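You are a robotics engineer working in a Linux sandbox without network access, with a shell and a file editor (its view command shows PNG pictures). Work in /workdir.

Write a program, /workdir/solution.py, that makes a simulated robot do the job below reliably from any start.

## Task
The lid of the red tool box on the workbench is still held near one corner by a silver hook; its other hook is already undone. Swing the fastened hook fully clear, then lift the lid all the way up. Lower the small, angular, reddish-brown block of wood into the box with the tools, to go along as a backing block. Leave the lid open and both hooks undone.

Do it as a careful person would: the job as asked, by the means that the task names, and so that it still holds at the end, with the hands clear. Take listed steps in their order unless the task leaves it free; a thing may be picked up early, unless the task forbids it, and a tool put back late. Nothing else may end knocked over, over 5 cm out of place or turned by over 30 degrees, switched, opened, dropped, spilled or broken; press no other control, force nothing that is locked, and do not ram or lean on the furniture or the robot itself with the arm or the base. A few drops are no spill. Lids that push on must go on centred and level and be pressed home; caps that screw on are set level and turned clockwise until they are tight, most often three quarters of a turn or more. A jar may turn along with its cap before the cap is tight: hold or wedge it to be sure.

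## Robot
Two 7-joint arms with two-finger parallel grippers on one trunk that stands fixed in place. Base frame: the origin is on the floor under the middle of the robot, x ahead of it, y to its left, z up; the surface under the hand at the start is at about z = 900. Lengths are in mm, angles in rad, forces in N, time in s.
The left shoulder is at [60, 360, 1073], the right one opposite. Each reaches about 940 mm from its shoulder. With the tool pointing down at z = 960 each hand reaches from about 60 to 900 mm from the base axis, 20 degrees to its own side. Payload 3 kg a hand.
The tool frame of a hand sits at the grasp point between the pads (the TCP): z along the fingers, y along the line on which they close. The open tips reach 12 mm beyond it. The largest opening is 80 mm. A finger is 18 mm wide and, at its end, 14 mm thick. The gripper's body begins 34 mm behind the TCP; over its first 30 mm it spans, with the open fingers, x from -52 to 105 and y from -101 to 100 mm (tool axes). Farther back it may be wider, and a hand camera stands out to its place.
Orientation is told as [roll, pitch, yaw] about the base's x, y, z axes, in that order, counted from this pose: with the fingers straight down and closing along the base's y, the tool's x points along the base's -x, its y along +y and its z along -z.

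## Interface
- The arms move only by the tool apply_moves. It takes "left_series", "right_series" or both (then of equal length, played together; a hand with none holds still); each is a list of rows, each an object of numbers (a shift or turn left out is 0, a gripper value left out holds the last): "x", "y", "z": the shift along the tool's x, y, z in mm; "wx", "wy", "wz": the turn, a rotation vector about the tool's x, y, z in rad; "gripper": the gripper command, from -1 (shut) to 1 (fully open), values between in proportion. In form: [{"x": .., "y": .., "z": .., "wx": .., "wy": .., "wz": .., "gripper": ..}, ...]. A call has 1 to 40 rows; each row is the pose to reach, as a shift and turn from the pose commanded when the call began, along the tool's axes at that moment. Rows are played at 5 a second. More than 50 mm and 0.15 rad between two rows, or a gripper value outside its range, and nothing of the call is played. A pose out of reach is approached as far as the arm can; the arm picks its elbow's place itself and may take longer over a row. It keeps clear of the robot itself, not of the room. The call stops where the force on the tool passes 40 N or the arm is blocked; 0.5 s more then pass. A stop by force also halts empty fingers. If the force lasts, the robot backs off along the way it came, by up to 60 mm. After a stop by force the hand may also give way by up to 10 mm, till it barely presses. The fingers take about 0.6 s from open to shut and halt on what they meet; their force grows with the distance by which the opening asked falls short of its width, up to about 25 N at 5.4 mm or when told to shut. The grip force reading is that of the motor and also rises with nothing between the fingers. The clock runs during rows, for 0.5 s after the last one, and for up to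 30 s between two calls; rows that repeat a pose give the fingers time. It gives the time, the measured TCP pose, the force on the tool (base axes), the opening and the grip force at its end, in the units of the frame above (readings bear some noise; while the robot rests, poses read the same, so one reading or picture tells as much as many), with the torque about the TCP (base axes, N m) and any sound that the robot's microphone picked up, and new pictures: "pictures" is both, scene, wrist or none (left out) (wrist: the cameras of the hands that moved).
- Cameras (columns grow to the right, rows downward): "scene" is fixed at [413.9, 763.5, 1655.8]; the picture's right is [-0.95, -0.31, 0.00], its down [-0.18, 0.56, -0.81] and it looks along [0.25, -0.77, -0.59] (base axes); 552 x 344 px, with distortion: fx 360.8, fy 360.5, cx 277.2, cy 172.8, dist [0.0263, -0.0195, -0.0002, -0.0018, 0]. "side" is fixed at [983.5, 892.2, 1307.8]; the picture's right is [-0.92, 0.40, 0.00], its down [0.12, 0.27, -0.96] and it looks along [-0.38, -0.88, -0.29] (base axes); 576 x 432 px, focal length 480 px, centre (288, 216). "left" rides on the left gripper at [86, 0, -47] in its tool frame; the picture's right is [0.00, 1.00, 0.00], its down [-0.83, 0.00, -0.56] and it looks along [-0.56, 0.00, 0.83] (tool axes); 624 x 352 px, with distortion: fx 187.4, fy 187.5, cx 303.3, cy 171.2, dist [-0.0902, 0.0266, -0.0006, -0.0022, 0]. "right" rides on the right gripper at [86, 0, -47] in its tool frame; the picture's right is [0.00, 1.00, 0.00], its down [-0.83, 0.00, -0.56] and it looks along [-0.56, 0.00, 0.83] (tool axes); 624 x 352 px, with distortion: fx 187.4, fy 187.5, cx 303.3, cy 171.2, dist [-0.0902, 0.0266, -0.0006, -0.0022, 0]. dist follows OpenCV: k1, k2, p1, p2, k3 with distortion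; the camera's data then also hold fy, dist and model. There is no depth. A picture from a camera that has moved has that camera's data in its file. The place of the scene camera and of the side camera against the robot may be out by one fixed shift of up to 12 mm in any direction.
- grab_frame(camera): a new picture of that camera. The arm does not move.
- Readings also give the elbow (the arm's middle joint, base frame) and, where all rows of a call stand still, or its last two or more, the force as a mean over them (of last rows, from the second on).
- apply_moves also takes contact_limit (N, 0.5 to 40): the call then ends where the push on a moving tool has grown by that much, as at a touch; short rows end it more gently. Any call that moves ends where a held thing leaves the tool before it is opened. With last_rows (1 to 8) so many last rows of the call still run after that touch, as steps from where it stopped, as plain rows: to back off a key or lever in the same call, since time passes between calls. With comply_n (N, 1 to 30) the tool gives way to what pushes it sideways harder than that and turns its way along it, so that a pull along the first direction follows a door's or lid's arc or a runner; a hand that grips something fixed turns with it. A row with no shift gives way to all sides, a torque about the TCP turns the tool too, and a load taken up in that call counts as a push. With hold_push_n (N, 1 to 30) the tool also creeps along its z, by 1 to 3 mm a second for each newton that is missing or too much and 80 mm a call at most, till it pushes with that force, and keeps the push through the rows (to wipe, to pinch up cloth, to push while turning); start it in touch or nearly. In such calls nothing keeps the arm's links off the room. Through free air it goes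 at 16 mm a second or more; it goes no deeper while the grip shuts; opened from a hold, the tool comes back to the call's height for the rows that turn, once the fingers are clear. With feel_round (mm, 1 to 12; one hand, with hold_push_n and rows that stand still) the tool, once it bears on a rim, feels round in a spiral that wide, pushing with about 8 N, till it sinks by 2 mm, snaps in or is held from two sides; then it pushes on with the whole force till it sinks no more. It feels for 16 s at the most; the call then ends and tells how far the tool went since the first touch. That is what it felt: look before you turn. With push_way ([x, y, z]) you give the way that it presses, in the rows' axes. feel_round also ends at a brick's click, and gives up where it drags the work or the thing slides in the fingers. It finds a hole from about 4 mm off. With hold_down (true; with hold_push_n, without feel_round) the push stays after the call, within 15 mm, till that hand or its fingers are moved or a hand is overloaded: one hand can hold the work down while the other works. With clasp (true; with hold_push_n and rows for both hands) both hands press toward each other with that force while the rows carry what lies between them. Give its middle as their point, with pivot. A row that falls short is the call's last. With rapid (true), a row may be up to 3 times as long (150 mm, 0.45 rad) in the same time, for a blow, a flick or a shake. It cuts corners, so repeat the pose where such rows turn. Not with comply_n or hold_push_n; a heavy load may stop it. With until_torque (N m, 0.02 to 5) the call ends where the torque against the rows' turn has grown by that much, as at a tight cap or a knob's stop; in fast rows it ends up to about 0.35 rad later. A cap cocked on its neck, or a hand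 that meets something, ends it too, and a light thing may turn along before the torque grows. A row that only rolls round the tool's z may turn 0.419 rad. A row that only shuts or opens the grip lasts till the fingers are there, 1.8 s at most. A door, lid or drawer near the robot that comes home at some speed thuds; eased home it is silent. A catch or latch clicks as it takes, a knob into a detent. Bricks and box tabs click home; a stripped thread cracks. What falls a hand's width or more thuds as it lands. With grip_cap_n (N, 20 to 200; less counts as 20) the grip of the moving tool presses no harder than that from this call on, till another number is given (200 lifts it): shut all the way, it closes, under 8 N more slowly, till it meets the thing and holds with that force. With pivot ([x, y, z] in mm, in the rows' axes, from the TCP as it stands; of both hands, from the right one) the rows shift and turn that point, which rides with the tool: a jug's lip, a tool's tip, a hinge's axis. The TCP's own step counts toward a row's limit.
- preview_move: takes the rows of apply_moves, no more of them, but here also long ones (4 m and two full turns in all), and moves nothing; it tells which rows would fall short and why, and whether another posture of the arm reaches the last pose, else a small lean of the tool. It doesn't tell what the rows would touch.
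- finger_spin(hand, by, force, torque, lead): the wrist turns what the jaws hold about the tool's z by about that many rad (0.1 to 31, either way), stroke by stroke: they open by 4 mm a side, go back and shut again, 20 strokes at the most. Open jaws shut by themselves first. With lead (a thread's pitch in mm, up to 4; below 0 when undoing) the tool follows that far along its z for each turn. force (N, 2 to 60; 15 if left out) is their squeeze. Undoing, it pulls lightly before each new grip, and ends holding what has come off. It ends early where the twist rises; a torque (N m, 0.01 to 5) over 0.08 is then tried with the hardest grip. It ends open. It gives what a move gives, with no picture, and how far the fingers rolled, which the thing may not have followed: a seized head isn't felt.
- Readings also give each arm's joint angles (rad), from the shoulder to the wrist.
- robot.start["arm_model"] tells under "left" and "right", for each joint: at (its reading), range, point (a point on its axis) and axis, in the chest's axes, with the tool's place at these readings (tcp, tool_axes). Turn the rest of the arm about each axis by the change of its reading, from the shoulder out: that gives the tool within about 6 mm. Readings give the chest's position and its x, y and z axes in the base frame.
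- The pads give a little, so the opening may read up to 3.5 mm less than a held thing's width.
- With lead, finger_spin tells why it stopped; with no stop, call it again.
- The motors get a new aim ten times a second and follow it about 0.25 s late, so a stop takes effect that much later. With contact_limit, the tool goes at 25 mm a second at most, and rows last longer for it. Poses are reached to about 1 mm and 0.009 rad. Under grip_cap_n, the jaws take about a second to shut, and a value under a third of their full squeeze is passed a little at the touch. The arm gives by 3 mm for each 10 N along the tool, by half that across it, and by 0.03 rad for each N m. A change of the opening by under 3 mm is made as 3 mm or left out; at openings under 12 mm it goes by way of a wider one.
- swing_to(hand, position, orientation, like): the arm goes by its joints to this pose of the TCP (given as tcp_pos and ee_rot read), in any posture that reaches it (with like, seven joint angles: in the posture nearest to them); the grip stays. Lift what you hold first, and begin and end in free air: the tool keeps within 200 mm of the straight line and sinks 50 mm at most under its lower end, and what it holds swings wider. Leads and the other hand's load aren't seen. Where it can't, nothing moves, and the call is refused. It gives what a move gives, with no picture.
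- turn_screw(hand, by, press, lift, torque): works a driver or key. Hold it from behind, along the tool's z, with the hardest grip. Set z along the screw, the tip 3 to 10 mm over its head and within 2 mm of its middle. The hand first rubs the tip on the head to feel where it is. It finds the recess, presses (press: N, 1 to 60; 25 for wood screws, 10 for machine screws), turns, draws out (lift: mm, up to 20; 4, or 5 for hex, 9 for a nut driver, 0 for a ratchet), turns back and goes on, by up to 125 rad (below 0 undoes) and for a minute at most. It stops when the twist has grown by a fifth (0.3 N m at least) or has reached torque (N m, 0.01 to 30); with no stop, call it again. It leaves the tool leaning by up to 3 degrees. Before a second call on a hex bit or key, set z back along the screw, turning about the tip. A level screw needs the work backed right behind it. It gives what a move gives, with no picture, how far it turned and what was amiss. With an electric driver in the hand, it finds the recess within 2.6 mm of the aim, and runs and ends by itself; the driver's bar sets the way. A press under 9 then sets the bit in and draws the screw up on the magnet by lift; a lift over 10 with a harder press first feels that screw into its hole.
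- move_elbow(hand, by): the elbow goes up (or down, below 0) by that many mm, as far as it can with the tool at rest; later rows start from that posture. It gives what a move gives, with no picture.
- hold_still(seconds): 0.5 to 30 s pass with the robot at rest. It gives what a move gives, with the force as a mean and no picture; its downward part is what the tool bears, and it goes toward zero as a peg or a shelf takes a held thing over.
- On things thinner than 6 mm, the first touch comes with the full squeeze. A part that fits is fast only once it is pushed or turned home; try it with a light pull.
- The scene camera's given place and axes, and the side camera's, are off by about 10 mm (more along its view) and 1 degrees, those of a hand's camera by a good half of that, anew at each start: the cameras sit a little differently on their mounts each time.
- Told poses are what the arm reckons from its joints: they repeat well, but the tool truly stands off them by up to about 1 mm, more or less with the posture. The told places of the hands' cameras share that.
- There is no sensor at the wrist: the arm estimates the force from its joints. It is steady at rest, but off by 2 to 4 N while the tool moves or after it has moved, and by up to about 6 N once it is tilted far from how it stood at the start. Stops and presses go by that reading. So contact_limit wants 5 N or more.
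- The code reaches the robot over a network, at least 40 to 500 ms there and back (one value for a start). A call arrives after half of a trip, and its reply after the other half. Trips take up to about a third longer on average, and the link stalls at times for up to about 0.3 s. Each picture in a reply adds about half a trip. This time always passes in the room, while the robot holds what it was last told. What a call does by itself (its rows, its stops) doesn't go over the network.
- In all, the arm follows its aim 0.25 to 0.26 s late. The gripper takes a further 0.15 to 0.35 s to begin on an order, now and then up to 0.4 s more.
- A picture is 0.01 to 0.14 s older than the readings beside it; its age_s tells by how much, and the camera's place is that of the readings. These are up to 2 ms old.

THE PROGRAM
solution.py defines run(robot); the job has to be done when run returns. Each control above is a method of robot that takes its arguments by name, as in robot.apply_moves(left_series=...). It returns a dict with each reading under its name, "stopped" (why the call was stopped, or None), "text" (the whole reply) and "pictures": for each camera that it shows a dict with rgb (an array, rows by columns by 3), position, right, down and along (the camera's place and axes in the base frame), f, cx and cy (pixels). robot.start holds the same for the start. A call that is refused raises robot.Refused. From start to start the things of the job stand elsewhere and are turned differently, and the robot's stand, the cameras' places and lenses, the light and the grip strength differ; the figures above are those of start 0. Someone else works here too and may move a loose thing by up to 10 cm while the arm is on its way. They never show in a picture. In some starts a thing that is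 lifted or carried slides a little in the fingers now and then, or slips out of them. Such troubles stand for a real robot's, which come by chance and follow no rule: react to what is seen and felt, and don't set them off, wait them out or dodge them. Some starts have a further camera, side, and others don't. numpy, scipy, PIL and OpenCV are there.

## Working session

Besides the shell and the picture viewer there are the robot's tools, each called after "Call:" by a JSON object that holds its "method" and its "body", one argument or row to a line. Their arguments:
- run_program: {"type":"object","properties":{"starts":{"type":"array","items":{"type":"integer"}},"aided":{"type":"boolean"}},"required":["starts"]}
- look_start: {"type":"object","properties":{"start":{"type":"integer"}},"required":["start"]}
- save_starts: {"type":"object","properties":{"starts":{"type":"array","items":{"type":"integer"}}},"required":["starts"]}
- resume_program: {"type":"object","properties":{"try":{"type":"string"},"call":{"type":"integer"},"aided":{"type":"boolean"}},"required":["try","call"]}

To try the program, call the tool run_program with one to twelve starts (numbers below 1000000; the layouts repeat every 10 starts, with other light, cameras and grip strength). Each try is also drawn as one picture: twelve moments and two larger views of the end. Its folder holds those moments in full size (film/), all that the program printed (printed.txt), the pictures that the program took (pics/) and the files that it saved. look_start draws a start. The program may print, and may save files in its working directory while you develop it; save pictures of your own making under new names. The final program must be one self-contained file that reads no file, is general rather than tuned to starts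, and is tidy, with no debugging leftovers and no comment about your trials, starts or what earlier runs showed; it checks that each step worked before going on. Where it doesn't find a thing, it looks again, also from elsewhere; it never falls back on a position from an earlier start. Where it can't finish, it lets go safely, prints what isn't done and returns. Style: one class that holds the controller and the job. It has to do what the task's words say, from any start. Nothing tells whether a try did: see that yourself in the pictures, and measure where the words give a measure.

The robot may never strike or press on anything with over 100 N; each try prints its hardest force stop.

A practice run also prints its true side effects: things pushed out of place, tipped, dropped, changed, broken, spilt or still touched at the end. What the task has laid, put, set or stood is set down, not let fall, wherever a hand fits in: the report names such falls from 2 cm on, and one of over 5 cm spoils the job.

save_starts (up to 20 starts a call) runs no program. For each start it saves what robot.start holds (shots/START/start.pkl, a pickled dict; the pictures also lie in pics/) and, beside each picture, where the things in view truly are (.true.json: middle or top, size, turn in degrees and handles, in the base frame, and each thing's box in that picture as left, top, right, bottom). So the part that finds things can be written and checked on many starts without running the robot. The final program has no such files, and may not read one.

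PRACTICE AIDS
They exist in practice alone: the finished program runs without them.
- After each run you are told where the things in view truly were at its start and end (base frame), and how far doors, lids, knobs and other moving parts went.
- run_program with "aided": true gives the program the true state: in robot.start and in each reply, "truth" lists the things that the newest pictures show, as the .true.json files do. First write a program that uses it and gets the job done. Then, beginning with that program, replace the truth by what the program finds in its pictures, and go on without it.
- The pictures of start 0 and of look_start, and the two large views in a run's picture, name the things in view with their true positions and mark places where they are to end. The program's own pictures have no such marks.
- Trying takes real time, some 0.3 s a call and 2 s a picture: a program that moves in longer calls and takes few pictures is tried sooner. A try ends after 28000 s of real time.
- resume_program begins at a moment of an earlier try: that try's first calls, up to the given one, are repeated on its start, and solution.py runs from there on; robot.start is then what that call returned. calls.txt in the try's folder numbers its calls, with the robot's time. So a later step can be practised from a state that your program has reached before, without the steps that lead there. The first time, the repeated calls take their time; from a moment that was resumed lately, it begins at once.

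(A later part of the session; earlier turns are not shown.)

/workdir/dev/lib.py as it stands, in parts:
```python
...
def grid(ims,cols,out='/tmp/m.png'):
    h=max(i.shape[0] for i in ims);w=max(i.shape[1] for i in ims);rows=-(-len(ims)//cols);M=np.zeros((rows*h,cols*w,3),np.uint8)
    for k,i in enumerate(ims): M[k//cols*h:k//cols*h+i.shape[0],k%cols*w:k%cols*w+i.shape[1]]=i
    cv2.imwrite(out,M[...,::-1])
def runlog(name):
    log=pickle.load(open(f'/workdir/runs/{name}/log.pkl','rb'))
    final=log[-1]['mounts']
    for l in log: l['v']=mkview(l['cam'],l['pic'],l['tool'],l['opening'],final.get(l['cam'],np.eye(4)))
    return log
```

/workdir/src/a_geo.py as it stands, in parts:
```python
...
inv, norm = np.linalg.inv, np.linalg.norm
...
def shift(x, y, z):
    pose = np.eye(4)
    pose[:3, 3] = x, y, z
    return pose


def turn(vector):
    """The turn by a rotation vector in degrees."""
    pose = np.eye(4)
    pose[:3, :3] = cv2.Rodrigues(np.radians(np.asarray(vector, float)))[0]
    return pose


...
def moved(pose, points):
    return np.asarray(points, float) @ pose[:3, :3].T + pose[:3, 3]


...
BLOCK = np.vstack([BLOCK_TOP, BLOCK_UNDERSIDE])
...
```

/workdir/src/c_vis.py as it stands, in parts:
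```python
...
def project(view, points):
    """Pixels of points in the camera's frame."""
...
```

```bash
cd /workdir; cat dev/dbg.py dev/aid.py dev/lib.py dev/build.sh dev/t6.py; ls runs
```

```text
import pickle, time, traceback
np.set_printoptions(precision=1,suppress=True,linewidth=170)
class Spy:
    def __init__(s,robot):
        s.r=robot;s.start=robot.start;s.Refused=robot.Refused;s.truth={};s.n=0;s.note(robot.start)
    def note(s,r):
        for k in r.get('truth') or []: s.truth[k['name']]=k
    def __getattr__(s,name):
        def call(**k):
            r=getattr(s.r,name)(**k);s.n+=1;s.note(r)
            if name=='apply_moves':
                h='left' if 'left_series' in k else 'right'
                ex=[l[:90] for l in r['text'].split('\n') if not l.startswith(('left_','right_','clock','chest','left joints','right joints'))]
                print(f" [{s.n}] {r['clock']} {h} n={len(k[h+'_series'])} p{np.array(r[h+'_tcp_pos'])} F{np.array(r[h+'_ft_force'])} op {r[h+'_opening']} q{np.round(r[h+'_joint angles'],1)}",*ex)
            return r
        return call
def truebox(T):
    L=[('right tool box hook','pivot',(-119,-99.8)),('left tool box hook','pivot',(-119,99.8)),('red tool box lid','pivot',(115,0)),('red tool box','centre',(0,0))]
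    L=[(np.array(T[n][k][:2]),np.array([*l,0])) for n,k,l in L if n in T]
    b=T['red tool box'];r=least_squares(lambda p:np.concatenate([moved(on_bench(p),l)[:2]-w for w,l in L]),[*b['centre'][:2],b['yaw']])
    return on_bench(r.x)
def err(A,B):
    E=inv(A)@B;return np.r_[E[:3,3],turn_of(E)]
class Dev(ToolBoxJob):
    log=[];stage='start'
    def view(s,camera,picture):
        s.log.append(dict(cam=camera,pic=picture,tool=s.tool(camera) if camera in HANDS else None,opening=s.now.get(camera+'_opening'),truth=dict(s.robot.truth),stage=s.stage,n=s.robot.n,mounts=dict(s.mounts),box=s.box,tools={h:s.tool(h) for h in HANDS}))
        return super().view(camera,picture)
def wrap(name):
    f=getattr(Dev,name)
    def g(s,*a,**k):
        old=s.stage;s.stage=name;t=time.process_time();print('>',name);r=f(s,*a,**k);s.stage=old
        T=s.robot.truth;msg=''
        if name=='touch': msg=f'past {r:.1f}'
        if name in('survey','follow_box','find_box','feel_front') and 'red tool box' in T: msg=f'box err {err(truebox(T),s.box)}'
        if name=='survey': msg+=f" hooks {np.array(list(s.hooks.values()))} "+str({c:np.r_[m[:3,3],turn_of(m)] for c,m in s.mounts.items()})
        if name in('undo_hook','open_lid'): msg=f"{np.array(list(s.hooks.values()))} {s.lid_angle} "+str({k[:14]:v.get('now') for k,v in T.items() if 'now' in v and 'box' in k})
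        if name=='plan': msg=f'{r.hand} cost {r.cost:.2f} w {r.width:.1f} held {err(np.eye(4),inv(r.held))} target(box) {err(s.box,r.target)}'
        if name in('find_block','follow_block','follow_held','set_down'): msg=f"{None if r is None else err(np.eye(4),r)} truth {list(T.get('mahogany offcut',{}).values())[1:]}"
        if isinstance(r,(bool,np.bool_)): msg+=f' -> {r}'
        print('<',name,f'({time.process_time()-t:.1f}s)',msg);return r
    setattr(Dev,name,g)
#EXTRA
for _n in 'touch feel_front find_box survey follow_box undo_hook open_lid map_tools free_spots find_block follow_block follow_held plan pick carry set_down final_check'.split():
    if hasattr(Dev,_n): wrap(_n)
def run(robot):
    job=Dev(Spy(robot))
    try: job.run()
    except Exception: traceback.print_exc();print(traceback.format_exc())
    print('.'*1500)
    pickle.dump(job.log,open('log.pkl','wb'))
def _tb(s):
    b=s.robot.truth['mahogany offcut']
    if b['tilt']>8: print(b);raise RuntimeError('tilted')
    return shift(*b['centre'][:2],b['foot_top_z'][0])@turn(Z*b['yaw'])
def _find(s,near):
    s.look_around();b=_tb(s);p=b[:3,3]+Z*30
    hand='left' if not s.in_box(b) and (near is None or s.now['right_tcp_pos'][2]>1300) else min(HANDS,key=lambda h:s.now[h+'_tcp_pos'][2])
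    if s.in_box(b):
        s.travel(hand,shift(0,0,60)@s.tool(hand),opening=80);s.look(hand);return b
    for h in (-35,30): s.look_at(hand,p,s.azimuth(hand,p)+h,5,260)
    return _tb(s)
def _follow(s,view,block):
    b=_tb(s);return b if gap(b,block)[0]<10 and gap(b,block)[1]<10 else None
Dev.find_block=_find;Dev.follow_block=_follow
import glob,pickle,json,time,sys,os
for _f in sorted(glob.glob('/workdir/src/[a-d]_*.py')): exec(compile(open(_f).read(),_f,'exec'))
np.set_printoptions(precision=2,suppress=True,linewidth=170)
def mkview(name,p,tool=None,opening=80,mount=np.eye(4)):
    rgb=p['rgb'].astype(np.float32);pose=np.eye(4);pose[:3,:3]=Rotation.from_matrix(np.column_stack([p['right'],p['down'],p['along']])).as_matrix();pose[:3,3]=p['position']
    v=SimpleNamespace(camera=name,rgb=rgb,told=pose,pose=pose@mount,focal=np.array([p['f'],p.get('fy',p['f'])]),centre=np.array([p['cx'],p['cy']])-.5,dist=np.array(p.get('dist',np.zeros(5)),float),red=cv2.GaussianBlur(redness(rgb),(0,0),.7),tool=tool,opening=opening)
    v.clear=np.pad(np.ones(np.subtract(rgb.shape[:2],8),bool),4)
    if name in HANDS: v.clear&=~cover(v,tool,hand_solids(opening))
    v.paint=(v.red>.1)&v.clear
    return v
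def toolof(d,h):
    T=np.eye(4);T[:3,:3]=Rotation.from_euler('xyz',d[h+'_ee_rot']).as_matrix();T[:3,3]=d[h+'_tcp_pos'];return T@turn(Y*180)
def load(s):
    d=pickle.load(open(f'/workdir/shots/{s}/start.pkl','rb'));T={}
    for f in glob.glob(f'/workdir/shots/{s}/pics/*.true.json'):
        for t in json.load(open(f))['things']: T[t['name']]=t
    return d,T
def truebox(T):
    L=[('right tool box hook','pivot',(-119,-99.8)),('left tool box hook','pivot',(-119,99.8)),('red tool box lid','pivot',(115,0)),('red tool box','centre',(0,0))]
    L=[(np.array(T[n][k][:2]),np.array([*l,0])) for n,k,l in L if n in T]
    b=T['red tool box'];r=least_squares(lambda p:np.concatenate([moved(on_bench(p),l)[:2]-w for w,l in L]),[*b['centre'][:2],b['yaw']])
    return on_bench(r.x)
def startviews(d): return [mkview(c,p,toolof(d,c) if c in HANDS else None) for c,p in d['pictures'].items()]
def err(A,B):
    E=inv(A)@B;return np.r_[E[:3,3],turn_of(E)[2]]
def draw(v,items,scale=2):
    im=cv2.resize(v.rgb.astype(np.uint8),None,fx=scale,fy=scale,interpolation=cv2.INTER_CUBIC)
    for px,col in items:
        for q in px:
            if abs(q).max()<5000: cv2.circle(im,tuple(int(round((a+.5)*scale-.5)) for a in q),1,col,-1)
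    return im
def grid(ims,cols,out='/tmp/m.png'):
    h=max(i.shape[0] for i in ims);w=max(i.shape[1] for i in ims);rows=-(-len(ims)//cols);M=np.zeros((rows*h,cols*w,3),np.uint8)
    for k,i in enumerate(ims): M[k//cols*h:k//cols*h+i.shape[0],k%cols*w:k%cols*w+i.shape[1]]=i
    cv2.imwrite(out,M[...,::-1])
def runlog(name):
    log=pickle.load(open(f'/workdir/runs/{name}/log.pkl','rb'))
    final=log[-1]['mounts']
    for l in log: l['v']=mkview(l['cam'],l['pic'],l['tool'],l['opening'],final.get(l['cam'],np.eye(4)))
    return log
#!/bin/bash
# build.sh final | dev [extra.py]
cd /workdir; cat src/[a-e]_*.py > solution.py
if [ "$1" = dev ]; then python3 - "$2" <<'P'
import sys
s=open('/workdir/dev/dbg.py').read()
if sys.argv[1]: s=s.replace('#EXTRA',open(sys.argv[1]).read())
open('/workdir/solution.py','a').write(s)
P
fi
python3 -c "import solution"
from lib import *
ims=[]
for r in sys.argv[1:]:
    log=runlog(r)
    for l in log:
        v=l['v']
        if l['stage']=='map_tools':
            cells = lattice(*(np.arange(-half, half + 1) for half in INSIDE), [FLOOR_Z + 4])[:, :, 0]
            c,seen,_=level_map(v,l['box'],cells);rd=redness(c)
            ims+=[draw(v,[],1),np.hstack([c.astype(np.uint8),np.repeat((rd*1000).clip(0,255).astype(np.uint8)[...,None],3,-1)])[:,:624]]
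            print(c[170,60],c[148,120],c[190,120],c[110,340],rd[170,60],rd[148,120])
        if l['stage']=='free_spots': ims.append(draw(v,[],1))
grid(ims,3)
002_start0
003_start0
004_start0
005_start0
006_start1
007_start0
007_start1
008_start20
008_start21
009_start20
010_start22
010_start23
010_start24
010_start25
```

```bash
cd /workdir; for r in 010_start22 010_start25; do echo == $r; grep '^<' runs/$r/printed.txt | cut -c1-260; done; cd dev; python3 t6.py 010_start22 010_start23 010_start24 010_start25
```

```text
== 010_start22
< find_box (2.8s) box err [ 0.3 -2.7  0.   0.   0.  -1.1]
< survey (6.4s) box err [-1.1 -0.1 -1.4  0.   0.   0.1] hooks [-1.1 75.6] {'left': array([ 0.4,  1.1, -2.7,  0.5, -0.1, -0.3]), 'right': array([-0.4,  2.4,  1.9,  0.1,  0.1,  0.2]), 'scene': array([-0. ,  0.1,  0.1, -1.1, -0.2,  0.3]), 'side': array([ 0.1,  0.
< follow_box (0.1s) box err [-2.4  0.1 -1.4  0.   0.   0.2] -> True
< touch (0.0s) past 1.1
< feel_front (0.0s) box err [-1.3  0.1 -1.4  0.   0.   0.2] -> True
< undo_hook (0.2s) [79.5 75.6] 0 {'right tool box': 80.0, 'red tool box l': -0.0, 'left tool box ': 80.0}
< follow_box (0.1s) box err [-2.3  0.1 -1.4  0.   0.   0.2] -> True
< touch (0.0s) past 0.1
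< feel_front (0.0s) box err [-2.2  0.1 -1.4  0.   0.   0.2] -> True
< follow_box (0.1s) box err [-1.7  0.4 -1.4  0.   0.   0. ] -> True
< open_lid (0.3s) [79.5 75.6] 105 {'right tool box': 80.0, 'red tool box l': 105.0, 'left tool box ': 80.0}
< map_tools (0.1s) 
< free_spots (0.1s) 
< find_block (0.1s) [ 834.  386.  902.   -0.   -0. -114.] truth [[834.0, 386.0, 933.0], [95.0, 57.0, 61.0], -114.0, 0, [902.0, 963.0]]
< plan (8.7s) left cost 0.10 w 53.0 held [  -3.3    3.5   46.   -39.4 -170.6   -1.7] target(box) [ 5.6 61.5  4.   0.   0.  26. ]
< follow_block (0.0s) [ 834.  386.  902.   -0.   -0. -114.] truth [[834.0, 386.0, 933.0], [95.0, 57.0, 61.0], -114.0, 0, [902.0, 963.0]]
< follow_block (0.0s) [ 834.  386.  902.   -0.   -0. -114.] truth [[834.0, 386.0, 933.0], [95.0, 57.0, 61.0], -114.0, 0, [902.0, 963.0]]
< pick (0.1s)  -> True
< carry (0.1s)  -> False
< find_block (0.1s) [ 821.  381.  902.   -0.   -0. -121.] truth [[821.0, 381.0, 933.0], [95.0, 57.0, 61.0], -121.0, 0, [902.0, 963.0]]
< plan (7.2s) left cost 0.10 w 53.0 held [ -3.2   3.5  46.   45.1 174.3  -0. ] target(box) [  1.5  48.7   4.    0.    0.  119. ]
< follow_block (0.0s) [ 821.  381.  902.   -0.   -0. -121.] truth [[821.0, 381.0, 933.0], [95.0, 57.0, 61.0], -121.0, 0, [902.0, 963.0]]
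< follow_block (0.0s) [ 821.  381.  902.   -0.   -0. -121.] truth [[821.0, 381.0, 933.0], [95.0, 57.0, 61.0], -121.0, 0, [902.0, 963.0]]
< pick (0.1s)  -> True
< carry (0.1s)  -> False
< find_block (0.1s) [ 813.  381.  902.   -0.   -0. -123.] truth [[813.0, 381.0, 933.0], [95.0, 57.0, 61.0], -123.0, 0, [902.0, 963.0]]
< plan (6.8s) left cost 0.03 w 53.0 held [  -3.3    3.5   46.  -175.    42.     0. ] target(box) [ -1.6  33.8   4.    0.    0.  -63. ]
< follow_block (0.0s) [ 813.  381.  902.   -0.   -0. -123.] truth [[813.0, 381.0, 933.0], [95.0, 57.0, 61.0], -123.0, 0, [902.0, 963.0]]
< follow_block (0.0s) [ 813.  381.  902.   -0.   -0. -123.] truth [[813.0, 381.0, 933.0], [95.0, 57.0, 61.0], -123.0, 0, [902.0, 963.0]]
< pick (0.1s)  -> True
< carry (0.1s)  -> True
< touch (0.0s) past -13.3
< set_down (0.1s) [ 529.1   -5.9  915.9    0.1    0.  -122.3] truth [[538.0, -15.0, 943.0], [95.0, 57.0, 61.0], -122.0, 20, [900.0, 985.0]]
== 010_start25
< find_box (2.4s) box err [  7.5 -10.4   0.    0.    0.   -1.3]
< survey (6.0s) box err [ 0.3 -0.2 -2.6  0.   0.   0.1] hooks [-2.3 75.6] {'left': array([-0.3,  0.1,  4.5, -1. , -1.6, -0.2]), 'right': array([ 0.6,  2.2, -0.5, -0.3,  0.3, -0.3]), 'scene': array([-0. ,  0.1,  0. , -1.4, -0.8, -0.2]), 'side': array([ 0. ,  0.
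< follow_box (0.1s) box err [ 2.1 -0.4 -2.6  0.   0.  -0. ] -> True
< touch (0.0s) past -2.1
< feel_front (0.0s) box err [ 0.  -0.4 -2.6  0.   0.  -0. ] -> True
< undo_hook (0.2s) [76.9 75.6] 0 {'right tool box': 80.0, 'red tool box l': -0.0, 'left tool box ': 80.0}
< follow_box (0.1s) box err [ 2.7 -0.4 -2.6  0.   0.   0.1] -> False
< follow_box (0.1s) box err [ 2.5 -0.3 -2.6  0.   0.   0.1] -> True
< touch (0.0s) past -3.9
< feel_front (0.0s) box err [-1.4 -0.3 -2.6  0.   0.   0.1] -> True
< follow_box (0.1s) box err [-1.1  0.1 -2.6  0.   0.   0.1] -> True
< open_lid (0.5s) [76.9 75.6] 105 {'right tool box': 80.0, 'red tool box l': 105.0, 'left tool box ': 80.0}
< map_tools (0.1s) 
< free_spots (0.1s) 
< find_block (0.1s) [ 917.  320.  902.   -0.   -0. -150.] truth [[917.0, 320.0, 933.0], [95.0, 57.0, 61.0], -150.0, 0, [902.0, 963.0]]
< plan (9.3s) left cost 5.53 w 53.0 held [  -3.3    3.4   46.  -166.6   36.9   36.9] target(box) [-224.4   79.5    0.    -0.    -0.  -147.4]
< follow_block (0.0s) [ 917.  320.  902.   -0.   -0. -150.] truth [[917.0, 320.0, 933.0], [95.0, 57.0, 61.0], -150.0, 0, [902.0, 963.0]]
< follow_block (0.0s) [ 917.  320.  902.   -0.   -0. -150.] truth [[917.0, 320.0, 933.0], [95.0, 57.0, 61.0], -150.0, 0, [902.0, 963.0]]
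< pick (0.1s)  -> True
< carry (0.0s)  -> False
< find_block (0.1s) [ 914.  327.  902.   -0.   -0. -145.] truth [[914.0, 327.0, 933.0], [95.0, 57.0, 61.0], -145.0, 0, [902.0, 963.0]]
< plan (8.6s) left cost 7.42 w 53.0 held [  -3.3    3.4   46.  -166.6   36.9   36.9] target(box) [-244.4   79.1    0.    -0.    -0.  -142.4]
< follow_block (0.0s) [ 914.  327.  902.   -0.   -0. -145.] truth [[914.0, 327.0, 933.0], [95.0, 57.0, 61.0], -145.0, 0, [902.0, 963.0]]
< follow_block (0.0s) [ 914.  327.  902.   -0.   -0. -145.] truth [[914.0, 327.0, 933.0], [95.0, 57.0, 61.0], -145.0, 0, [902.0, 963.0]]
< pick (0.1s)  -> True
< carry (0.1s)  -> True
< touch (0.0s) past -2.1
< set_down (0.2s) [671.4  87.9 899.5  -0.1  -0.2 154.8] truth [[671.0, 88.0, 930.0], [95.0, 57.0, 61.0], 155.0, 0, [900.0, 961.0]]
< find_block (0.1s) [671.  88. 900.   0.   0. 155.] truth [[671.0, 88.0, 930.0], [95.0, 57.0, 61.0], 155.0, 0, [900.0, 961.0]]
< plan (7.1s) right cost 0.15 w 53.0 held [  -3.3    3.4   46.  -175.7   39.     0. ] target(box) [ -1.7  42.7   4.    0.    0.  -65. ]
< follow_block (0.0s) [671.  88. 900.   0.   0. 155.] truth [[671.0, 88.0, 930.0], [95.0, 57.0, 61.0], 155.0, 0, [900.0, 961.0]]
< follow_block (0.0s) [671.  88. 900.   0.   0. 155.] truth [[671.0, 88.0, 930.0], [95.0, 57.0, 61.0], 155.0, 0, [900.0, 961.0]]
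< pick (0.1s)  -> True
< carry (0.1s)  -> True
< touch (0.0s) past -14.1
< set_down (0.2s) [ 750.7 -144.3  915.5   -0.     0.3 -127.2] truth [[758.0, -153.0, 942.0], [95.0, 57.0, 61.0], -125.0, 19, [901.0, 984.0]]
[97.3  45.29 49.39] [152.42  85.34  54.45] [128.49  67.25  41.11] [140.25  92.77  99.98] 0.23428640983310414 0.11233112012752827
[111.32  59.69  65.21] [167.33  98.98  63.84] [131.15  72.18  44.73] [114.29  69.96  76.11] 0.19391815267328955 0.0922181477367618
[147.07  67.    65.66] [206.15 112.43  65.47] [129.6   58.64  32.43] [169.49  92.12  90.18] 0.2541753877360684 0.11292301337857996
[116.85  59.6   63.54] [159.37  94.29  63.89] [130.66  70.37  46.23] [130.63  79.04  84.72] 0.21205389277597828 0.09978500624186915
```

View /tmp/m.png

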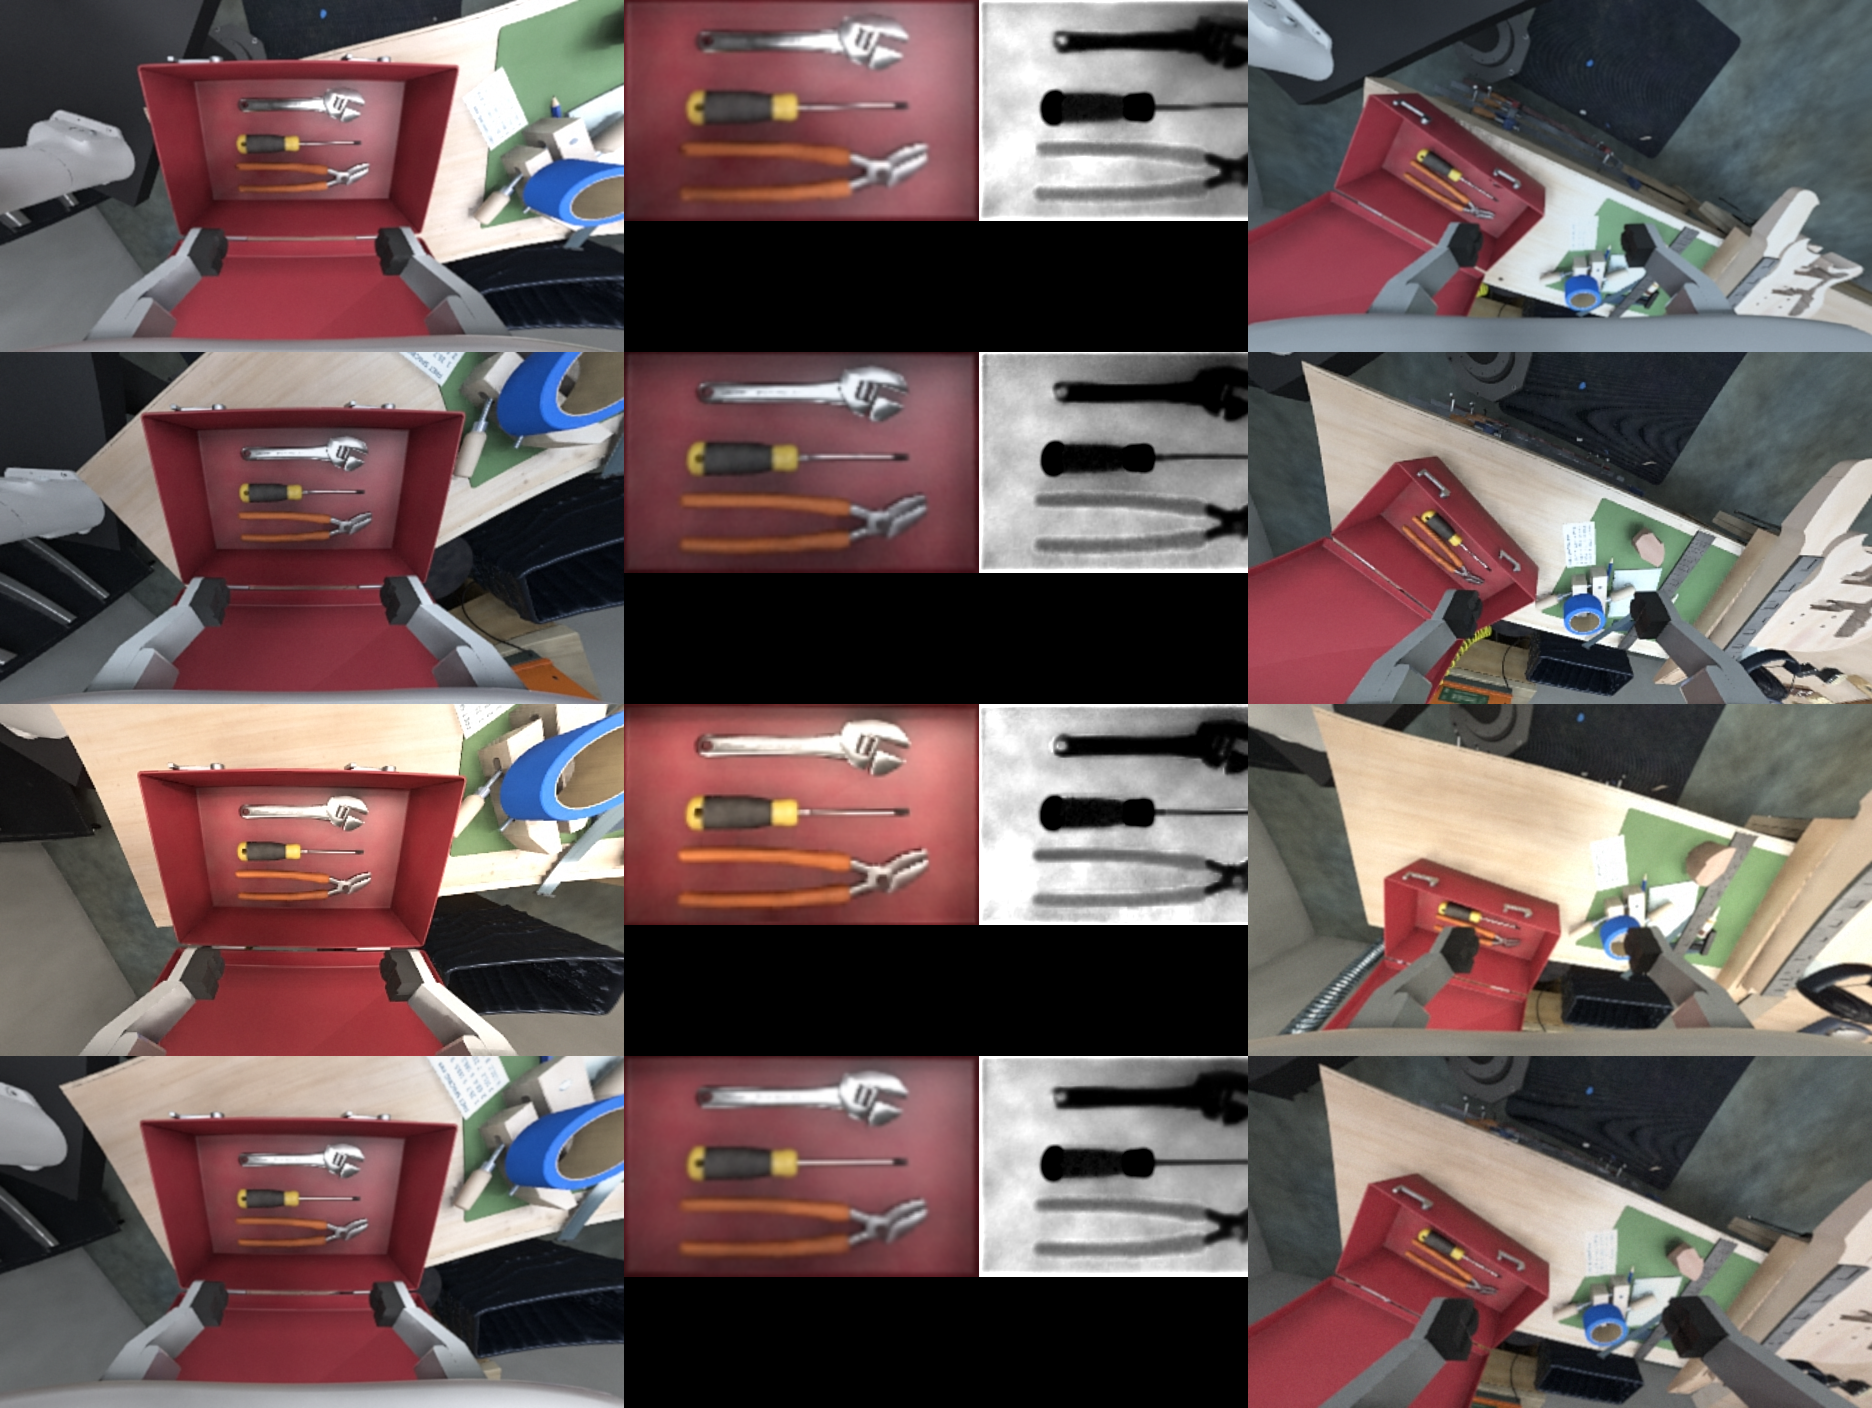

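```bash
cd /workdir; sed -n '/> pick/,$p' runs/010_start22/printed.txt | cut -c1-330 | head -120
```

```text
> pick
 [51] 101.1 left n=26 p[ 828.   382.9 1106.7] F[ 1.4  1.8 -1. ] op 80.0 q[-0.2  0.8  0.5  0.8 -0.4  1.5 -2.3]
 [52] 102.7 left n=5 p[ 831.9  382.8 1038.4] F[-0.4  0.7 -0.2] op 80.0 q[-0.3  0.8  0.5  1.  -0.5  1.3 -2.3]
> follow_block
< follow_block (0.0s) [ 834.  386.  902.   -0.   -0. -114.] truth [[834.0, 386.0, 933.0], [95.0, 57.0, 61.0], -114.0, 0, [902.0, 963.0]]
 [54] 104.3 left n=4 p[835.8 384.8 992.4] F[-0.7  2.5 -1.5] op 80.0 q[-0.3  0.9  0.5  1.1 -0.5  1.2 -2.3]
> follow_block
< follow_block (0.0s) [ 834.  386.  902.   -0.   -0. -114.] truth [[834.0, 386.0, 933.0], [95.0, 57.0, 61.0], -114.0, 0, [902.0, 963.0]]
 [56] 106.8 left n=9 p[838.6 387.3 947.3] F[-1.3  1.7  1.5] op 80.0 q[-0.3  0.9  0.5  1.1 -0.5  1.2 -2.3]
 [57] 108.5 left n=1 p[838.7 387.3 947.5] F[-1.2  1.7  1.3] op 53.6 q[-0.3  0.9  0.5  1.1 -0.5  1.2 -2.3]
< pick (0.1s)  -> True
> carry
 [58] 110.0 left n=11 p[ 838.8  386.6 1016.2] F[-1.7  3.9 -0.4] op 43.6 q[-0.3  0.9  0.5  1.  -0.5  1.3 -2.3] stopped in row 5 (left hand): the held thing left the tool; the commanded pose is now the 
 [60] 115.2 left n=22 p[ 555.4    7.2 1087.8] F[0.2 2.7 1.3] op 0.0 q[ 0.1  0.3  0.6  1.7 -0.2  1.3 -0.3]
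< carry (0.1s)  -> False
> find_block
 [63] 119.1 left n=15 p[ 782.5  406.1 1110.3] F[ 0.2  1.3 -0.1] op 0.0 q[-0.3  0.5  0.4  1.2 -0.1  1.3 -0.6]
 [65] 121.8 left n=10 p[ 780.9  356.5 1113.9] F[-0.5  2.5 -0.1] op 0.0 q[-0.1  0.5  0.2  1.3 -0.1  1.3  0.6]
< find_block (0.1s) [ 821.  381.  902.   -0.   -0. -121.] truth [[821.0, 381.0, 933.0], [95.0, 57.0, 61.0], -121.0, 0, [902.0, 963.0]]
> plan
< plan (7.2s) left cost 0.10 w 53.0 held [ -3.2   3.5  46.   45.1 174.3  -0. ] target(box) [  1.5  48.7   4.    0.    0.  119. ]
> pick
 [67] 134.9 left n=26 p[ 812.3  381.7 1108.4] F[ 1.4  0.  -0.3] op 79.7 q[-0.3  0.8  0.6  0.8 -0.4  1.6 -2.5]
 [68] 136.5 left n=5 p[ 825.2  381.2 1037.7] F[-0.4  2.8 -1.6] op 79.7 q[-0.3  0.9  0.6  0.9 -0.4  1.4 -2.5]
> follow_block
< follow_block (0.0s) [ 821.  381.  902.   -0.   -0. -121.] truth [[821.0, 381.0, 933.0], [95.0, 57.0, 61.0], -121.0, 0, [902.0, 963.0]]
 [70] 138.0 left n=4 p[825.4 382.2 993. ] F[-1.5 -0.4 -0.3] op 79.7 q[-0.3  0.9  0.6  1.  -0.4  1.3 -2.5]
> follow_block
< follow_block (0.0s) [ 821.  381.  902.   -0.   -0. -121.] truth [[821.0, 381.0, 933.0], [95.0, 57.0, 61.0], -121.0, 0, [902.0, 963.0]]
 [72] 140.8 left n=10 p[826.1 383.1 947.9] F[-1.3  1.1 -0.6] op 79.7 q[-0.4  0.9  0.6  1.1 -0.5  1.2 -2.5]
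 [73] 142.5 left n=1 p[825.8 382.2 948.6] F[-0.4  1.5 -1.9] op 53.6 q[-0.4  0.9  0.6  1.1 -0.5  1.2 -2.5]
< pick (0.1s)  -> True
> carry
 [74] 145.3 left n=11 p[ 819.6  382.3 1088.7] F[-0.4  2.  -0.3] op 13.9 q[-0.3  0.8  0.6  0.8 -0.4  1.5 -2.5] heard: thud stopped in row 11 (left hand): the held thing left the tool; the commanded pose is now the
< carry (0.1s)  -> False
> find_block
 [78] 150.0 left n=18 p[ 773.8  407.  1113.5] F[-1.7  1.3 -0.4] op 0.0 q[-0.3  0.5  0.3  1.3 -0.1  1.3 -0.6]
 [80] 152.7 left n=10 p[ 773.   356.3 1112.6] F[-1.   2.8  1.2] op 0.0 q[-0.1  0.5  0.1  1.3 -0.1  1.3  0.6]
< find_block (0.1s) [ 813.  381.  902.   -0.   -0. -123.] truth [[813.0, 381.0, 933.0], [95.0, 57.0, 61.0], -123.0, 0, [902.0, 963.0]]
> plan
< plan (6.8s) left cost 0.03 w 53.0 held [  -3.3    3.5   46.  -175.    42.     0. ] target(box) [ -1.6  33.8   4.    0.    0.  -63. ]
> pick
 [82] 160.8 left n=3 p[ 811.8  381.8 1107. ] F[-1.7  4.8 -0.4] op 80.0 q[-0.1  0.8  0.1  0.8 -0.1  1.5  0.5]
 [83] 162.4 left n=5 p[ 817.3  381.7 1039. ] F[1.6 2.3 1.1] op 80.0 q[-0.1  0.8  0.1  1.  -0.1  1.4  0.5]
> follow_block
< follow_block (0.0s) [ 813.  381.  902.   -0.   -0. -123.] truth [[813.0, 381.0, 933.0], [95.0, 57.0, 61.0], -123.0, 0, [902.0, 963.0]]
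 [85] 164.0 left n=4 p[818.1 381.3 992.8] F[0.  2.7 1.1] op 80.0 q[-0.1  0.8  0.2  1.1 -0.1  1.3  0.5]
> follow_block
< follow_block (0.0s) [ 813.  381.  902.   -0.   -0. -123.] truth [[813.0, 381.0, 933.0], [95.0, 57.0, 61.0], -123.0, 0, [902.0, 963.0]]
 [87] 166.5 left n=9 p[817.7 382.4 947.6] F[-0.2  3.5  0.3] op 80.0 q[-0.1  0.8  0.2  1.2 -0.1  1.2  0.6]
 [88] 168.2 left n=1 p[817.8 382.5 947.7] F[-0.2  3.4  0.3] op 53.6 q[-0.1  0.8  0.2  1.2 -0.1  1.2  0.6]
< pick (0.1s)  -> True
> carry
 [89] 171.0 left n=11 p[ 817.4  382.1 1088.1] F[ 0.   1.  -1.2] op 53.6 q[-0.1  0.8  0.1  0.8 -0.1  1.5  0.5]
 [91] 176.2 left n=22 p[ 531.3   -4.3 1086.5] F[ 1.1  1.6 -1.8] op 53.6 q[ 0.3  0.1  0.4  1.9 -0.1  1.2  1.2]
< carry (0.1s)  -> True
> set_down
 [93] 182.3 left n=26 p[533.9  -4.9 961.9] F[-0.1  1.3 -0.4] op 53.6 q[ 0.3  0.3  0.4  2.  -0.1  0.9  1.3] stopped in row 26 (left hand): the force on the tool changed by as much as was asked; the 
> touch
 [95] 183.8 left n=13 p[534.   -5.  961.9] F[-0.7  1.3 -0.4] op 53.6 q[ 0.3  0.3  0.4  2.  -0.1  0.9  1.3] stopped in row 3 (left hand): the force on the tool changed by as much as was asked; the c
 [96] 185.1 left n=13 p[533.7  -5.  961.9] F[ 0.   1.7 -0.1] op 53.6 q[ 0.3  0.3  0.4  2.  -0.1  0.9  1.3] stopped in row 4 (left hand): the force on the tool changed by as much as was asked; the c
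< touch (0.0s) past -13.3
 [97] 186.3 left n=1 p[533.7  -5.  961.8] F[-0.3  1.2 -0.5] op 71.5 q[ 0.3  0.3  0.4  2.  -0.1  0.9  1.3]
 [99] 188.8 left n=9 p[ 533.2   -4.4 1071.2] F[0.8 2.4 0. ] op 71.5 q[ 0.3  0.2  0.4  1.9 -0.1  1.1  1.2]
< set_down (0.1s) [ 529.1   -5.9  915.9    0.1    0.  -122.3] truth [[538.0, -15.0, 943.0], [95.0, 57.0, 61.0], -122.0, 20, [900.0, 985.0]]
> find_block
{'name': 'mahogany offcut', 'centre': [538.0, -15.0, 943.0], 'size': [95.0, 57.0, 61.0], 'yaw': -122.0, 'tilt': 20, 'foot_top_z': [900.0, 985.0]}
Not done: tilted
 [103] 194.0 left n=20 p[ 328.3  360.4 1331.3] F[ 2.   0.5 -1.1] op 71.5 q[ 0.2 -0.8 -0.1  2.1 -0.1  1.9  0.1]
..........................................................................................................................................................................................................................................................................................................................................
```

```bash
cd /workdir; sed -n '/> pick/,$p' runs/010_start25/printed.txt | cut -c1-330 | head -32; ls runs/010_start25; tail -5 runs/010_start25/calls.txt
```

```text
> pick
 [55] 104.7 left n=7 p[ 884.3  315.5 1099.7] F[1.7 2.2 0.3] op 80.1 q[ 0.3  0.7 -0.3  1.1  0.2  0.9  0.1]
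 [56] 106.3 left n=5 p[ 883.7  315.2 1029.9] F[3.2 1.  2.5] op 80.1 q[ 0.3  0.8 -0.3  1.2  0.2  0.7  0.1]
> follow_block
< follow_block (0.0s) [ 917.  320.  902.   -0.   -0. -150.] truth [[917.0, 320.0, 933.0], [95.0, 57.0, 61.0], -150.0, 0, [902.0, 963.0]]
 [58] 107.8 left n=4 p[902.4 317.7 988.6] F[0.4 3.  0.9] op 80.1 q[ 0.2  0.9 -0.3  1.1  0.2  0.7  0.1]
> follow_block
< follow_block (0.0s) [ 917.  320.  902.   -0.   -0. -150.] truth [[917.0, 320.0, 933.0], [95.0, 57.0, 61.0], -150.0, 0, [902.0, 963.0]]
 [60] 110.4 left n=9 p[921.8 318.4 947.9] F[2.8 0.5 3. ] op 80.1 q[ 0.2  1.  -0.3  1.   0.2  0.8  0.1]
 [61] 112.2 left n=1 p[921.7 318.4 947.5] F[2.7 0.  2.9] op 53.7 q[ 0.2  1.  -0.3  1.   0.2  0.8  0.1]
< pick (0.1s)  -> True
> carry
 [62] 113.9 left n=5 p[921.5 318.9 996.7] F[ 2.6 -0.4  1.1] op 0.0 q[ 0.2  1.  -0.3  0.9  0.2  0.8  0.1] stopped in row 4 (left hand): the held thing left the tool; the commanded pose is now the 
< carry (0.0s)  -> False
> find_block
 [66] 117.0 left n=10 p[ 814.9  356.  1113.8] F[ 1.8 -1.   1.5] op 0.0 q[ 0.1  0.7 -0.1  1.   0.1  1.4 -0.7]
 [68] 119.8 left n=10 p[ 814.2  309.1 1112.3] F[ 2.3 -0.1 -0.1] op 0.0 q[ 0.2  0.7 -0.3  1.   0.1  1.4  0.5]
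< find_block (0.1s) [ 914.  327.  902.   -0.   -0. -145.] truth [[914.0, 327.0, 933.0], [95.0, 57.0, 61.0], -145.0, 0, [902.0, 963.0]]
> plan
< plan (8.6s) left cost 7.42 w 53.0 held [  -3.3    3.4   46.  -166.6   36.9   36.9] target(box) [-244.4   79.1    0.    -0.    -0.  -142.4]
> pick
 [70] 130.6 left n=7 p[ 881.6  318.6 1099.3] F[1.8 0.2 0.7] op 79.9 q[ 0.2  0.7 -0.3  1.1  0.1  0.9  0.2]
 [71] 132.2 left n=5 p[ 881.4  319.7 1030.2] F[3.6 1.7 0.8] op 79.9 q[ 0.2  0.7 -0.2  1.2  0.1  0.7  0.2]
> follow_block
< follow_block (0.0s) [ 914.  327.  902.   -0.   -0. -145.] truth [[914.0, 327.0, 933.0], [95.0, 57.0, 61.0], -145.0, 0, [902.0, 963.0]]
 [73] 133.8 left n=4 p[899.5 322.7 988.2] F[1.7 0.5 0.5] op 79.9 q[ 0.2  0.9 -0.2  1.1  0.1  0.7  0.2]
> follow_block
< follow_block (0.0s) [ 914.  327.  902.   -0.   -0. -145.] truth [[914.0, 327.0, 933.0], [95.0, 57.0, 61.0], -145.0, 0, [902.0, 963.0]]
 [75] 136.4 left n=9 p[918.6 326.3 948. ] F[3.4 0.5 2.8] op 79.9 q[ 0.2  1.  -0.2  1.   0.1  0.7  0.2]
 [76] 138.1 left n=1 p[918.5 326.4 947.9] F[2.9 0.1 1.5] op 53.7 q[ 0.2  1.  -0.2  1.   0.1  0.7  0.2]
< pick (0.1s)  -> True
> carry
calls.txt
film
film.png
log.pkl
pics
printed.txt
solution.py
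113 202.0 s apply_moves
114 202.1 s grab_frame
115 202.3 s grab_frame
116 202.4 s grab_frame
117 207.5 s apply_moves
```

```bash
cd /workdir/dev; cat > t7.py <<'E'
from lib import *
def tb(T):
    b=T['mahogany offcut'];return shift(*b['centre'][:2],b['foot_top_z'][0])@turn(Z*b['yaw'])
ims=[]
for r in sys.argv[1:]:
    log=runlog(r);k=0
    for l in log:
        v=l['v']
        if l['stage'] in('find_block','pick','carry','set_down','free_spots') and k<12 and 'mahogany offcut' in l['truth']:
            B=tb(l['truth']);p=project(v,moved(inv(v.pose)@B,BLOCK));c=p.mean(0);s=max(np.ptp(p,axis=0).max()*.9,30)
            M=np.array([[150/s/2*1.0,0,75-c[0]*75/s],[0,75/s,75-c[1]*75/s]]);M[0,0]=75/s
            im=cv2.warpAffine(v.rgb.astype(np.uint8),M,(150,150),flags=cv2.INTER_CUBIC)
            cv2.putText(im,l['cam'][:2]+' '+l['stage'][:5],(2,12),0,.4,(0,255,255));ims.append(im);k+=1
    ims+=[np.zeros((150,150,3),np.uint8)]*(12-k)
grid(ims,12)
E
python3 t7.py 008_start20 008_start21 010_start22 010_start23 010_start24 010_start25
```

```text
(no output)
```

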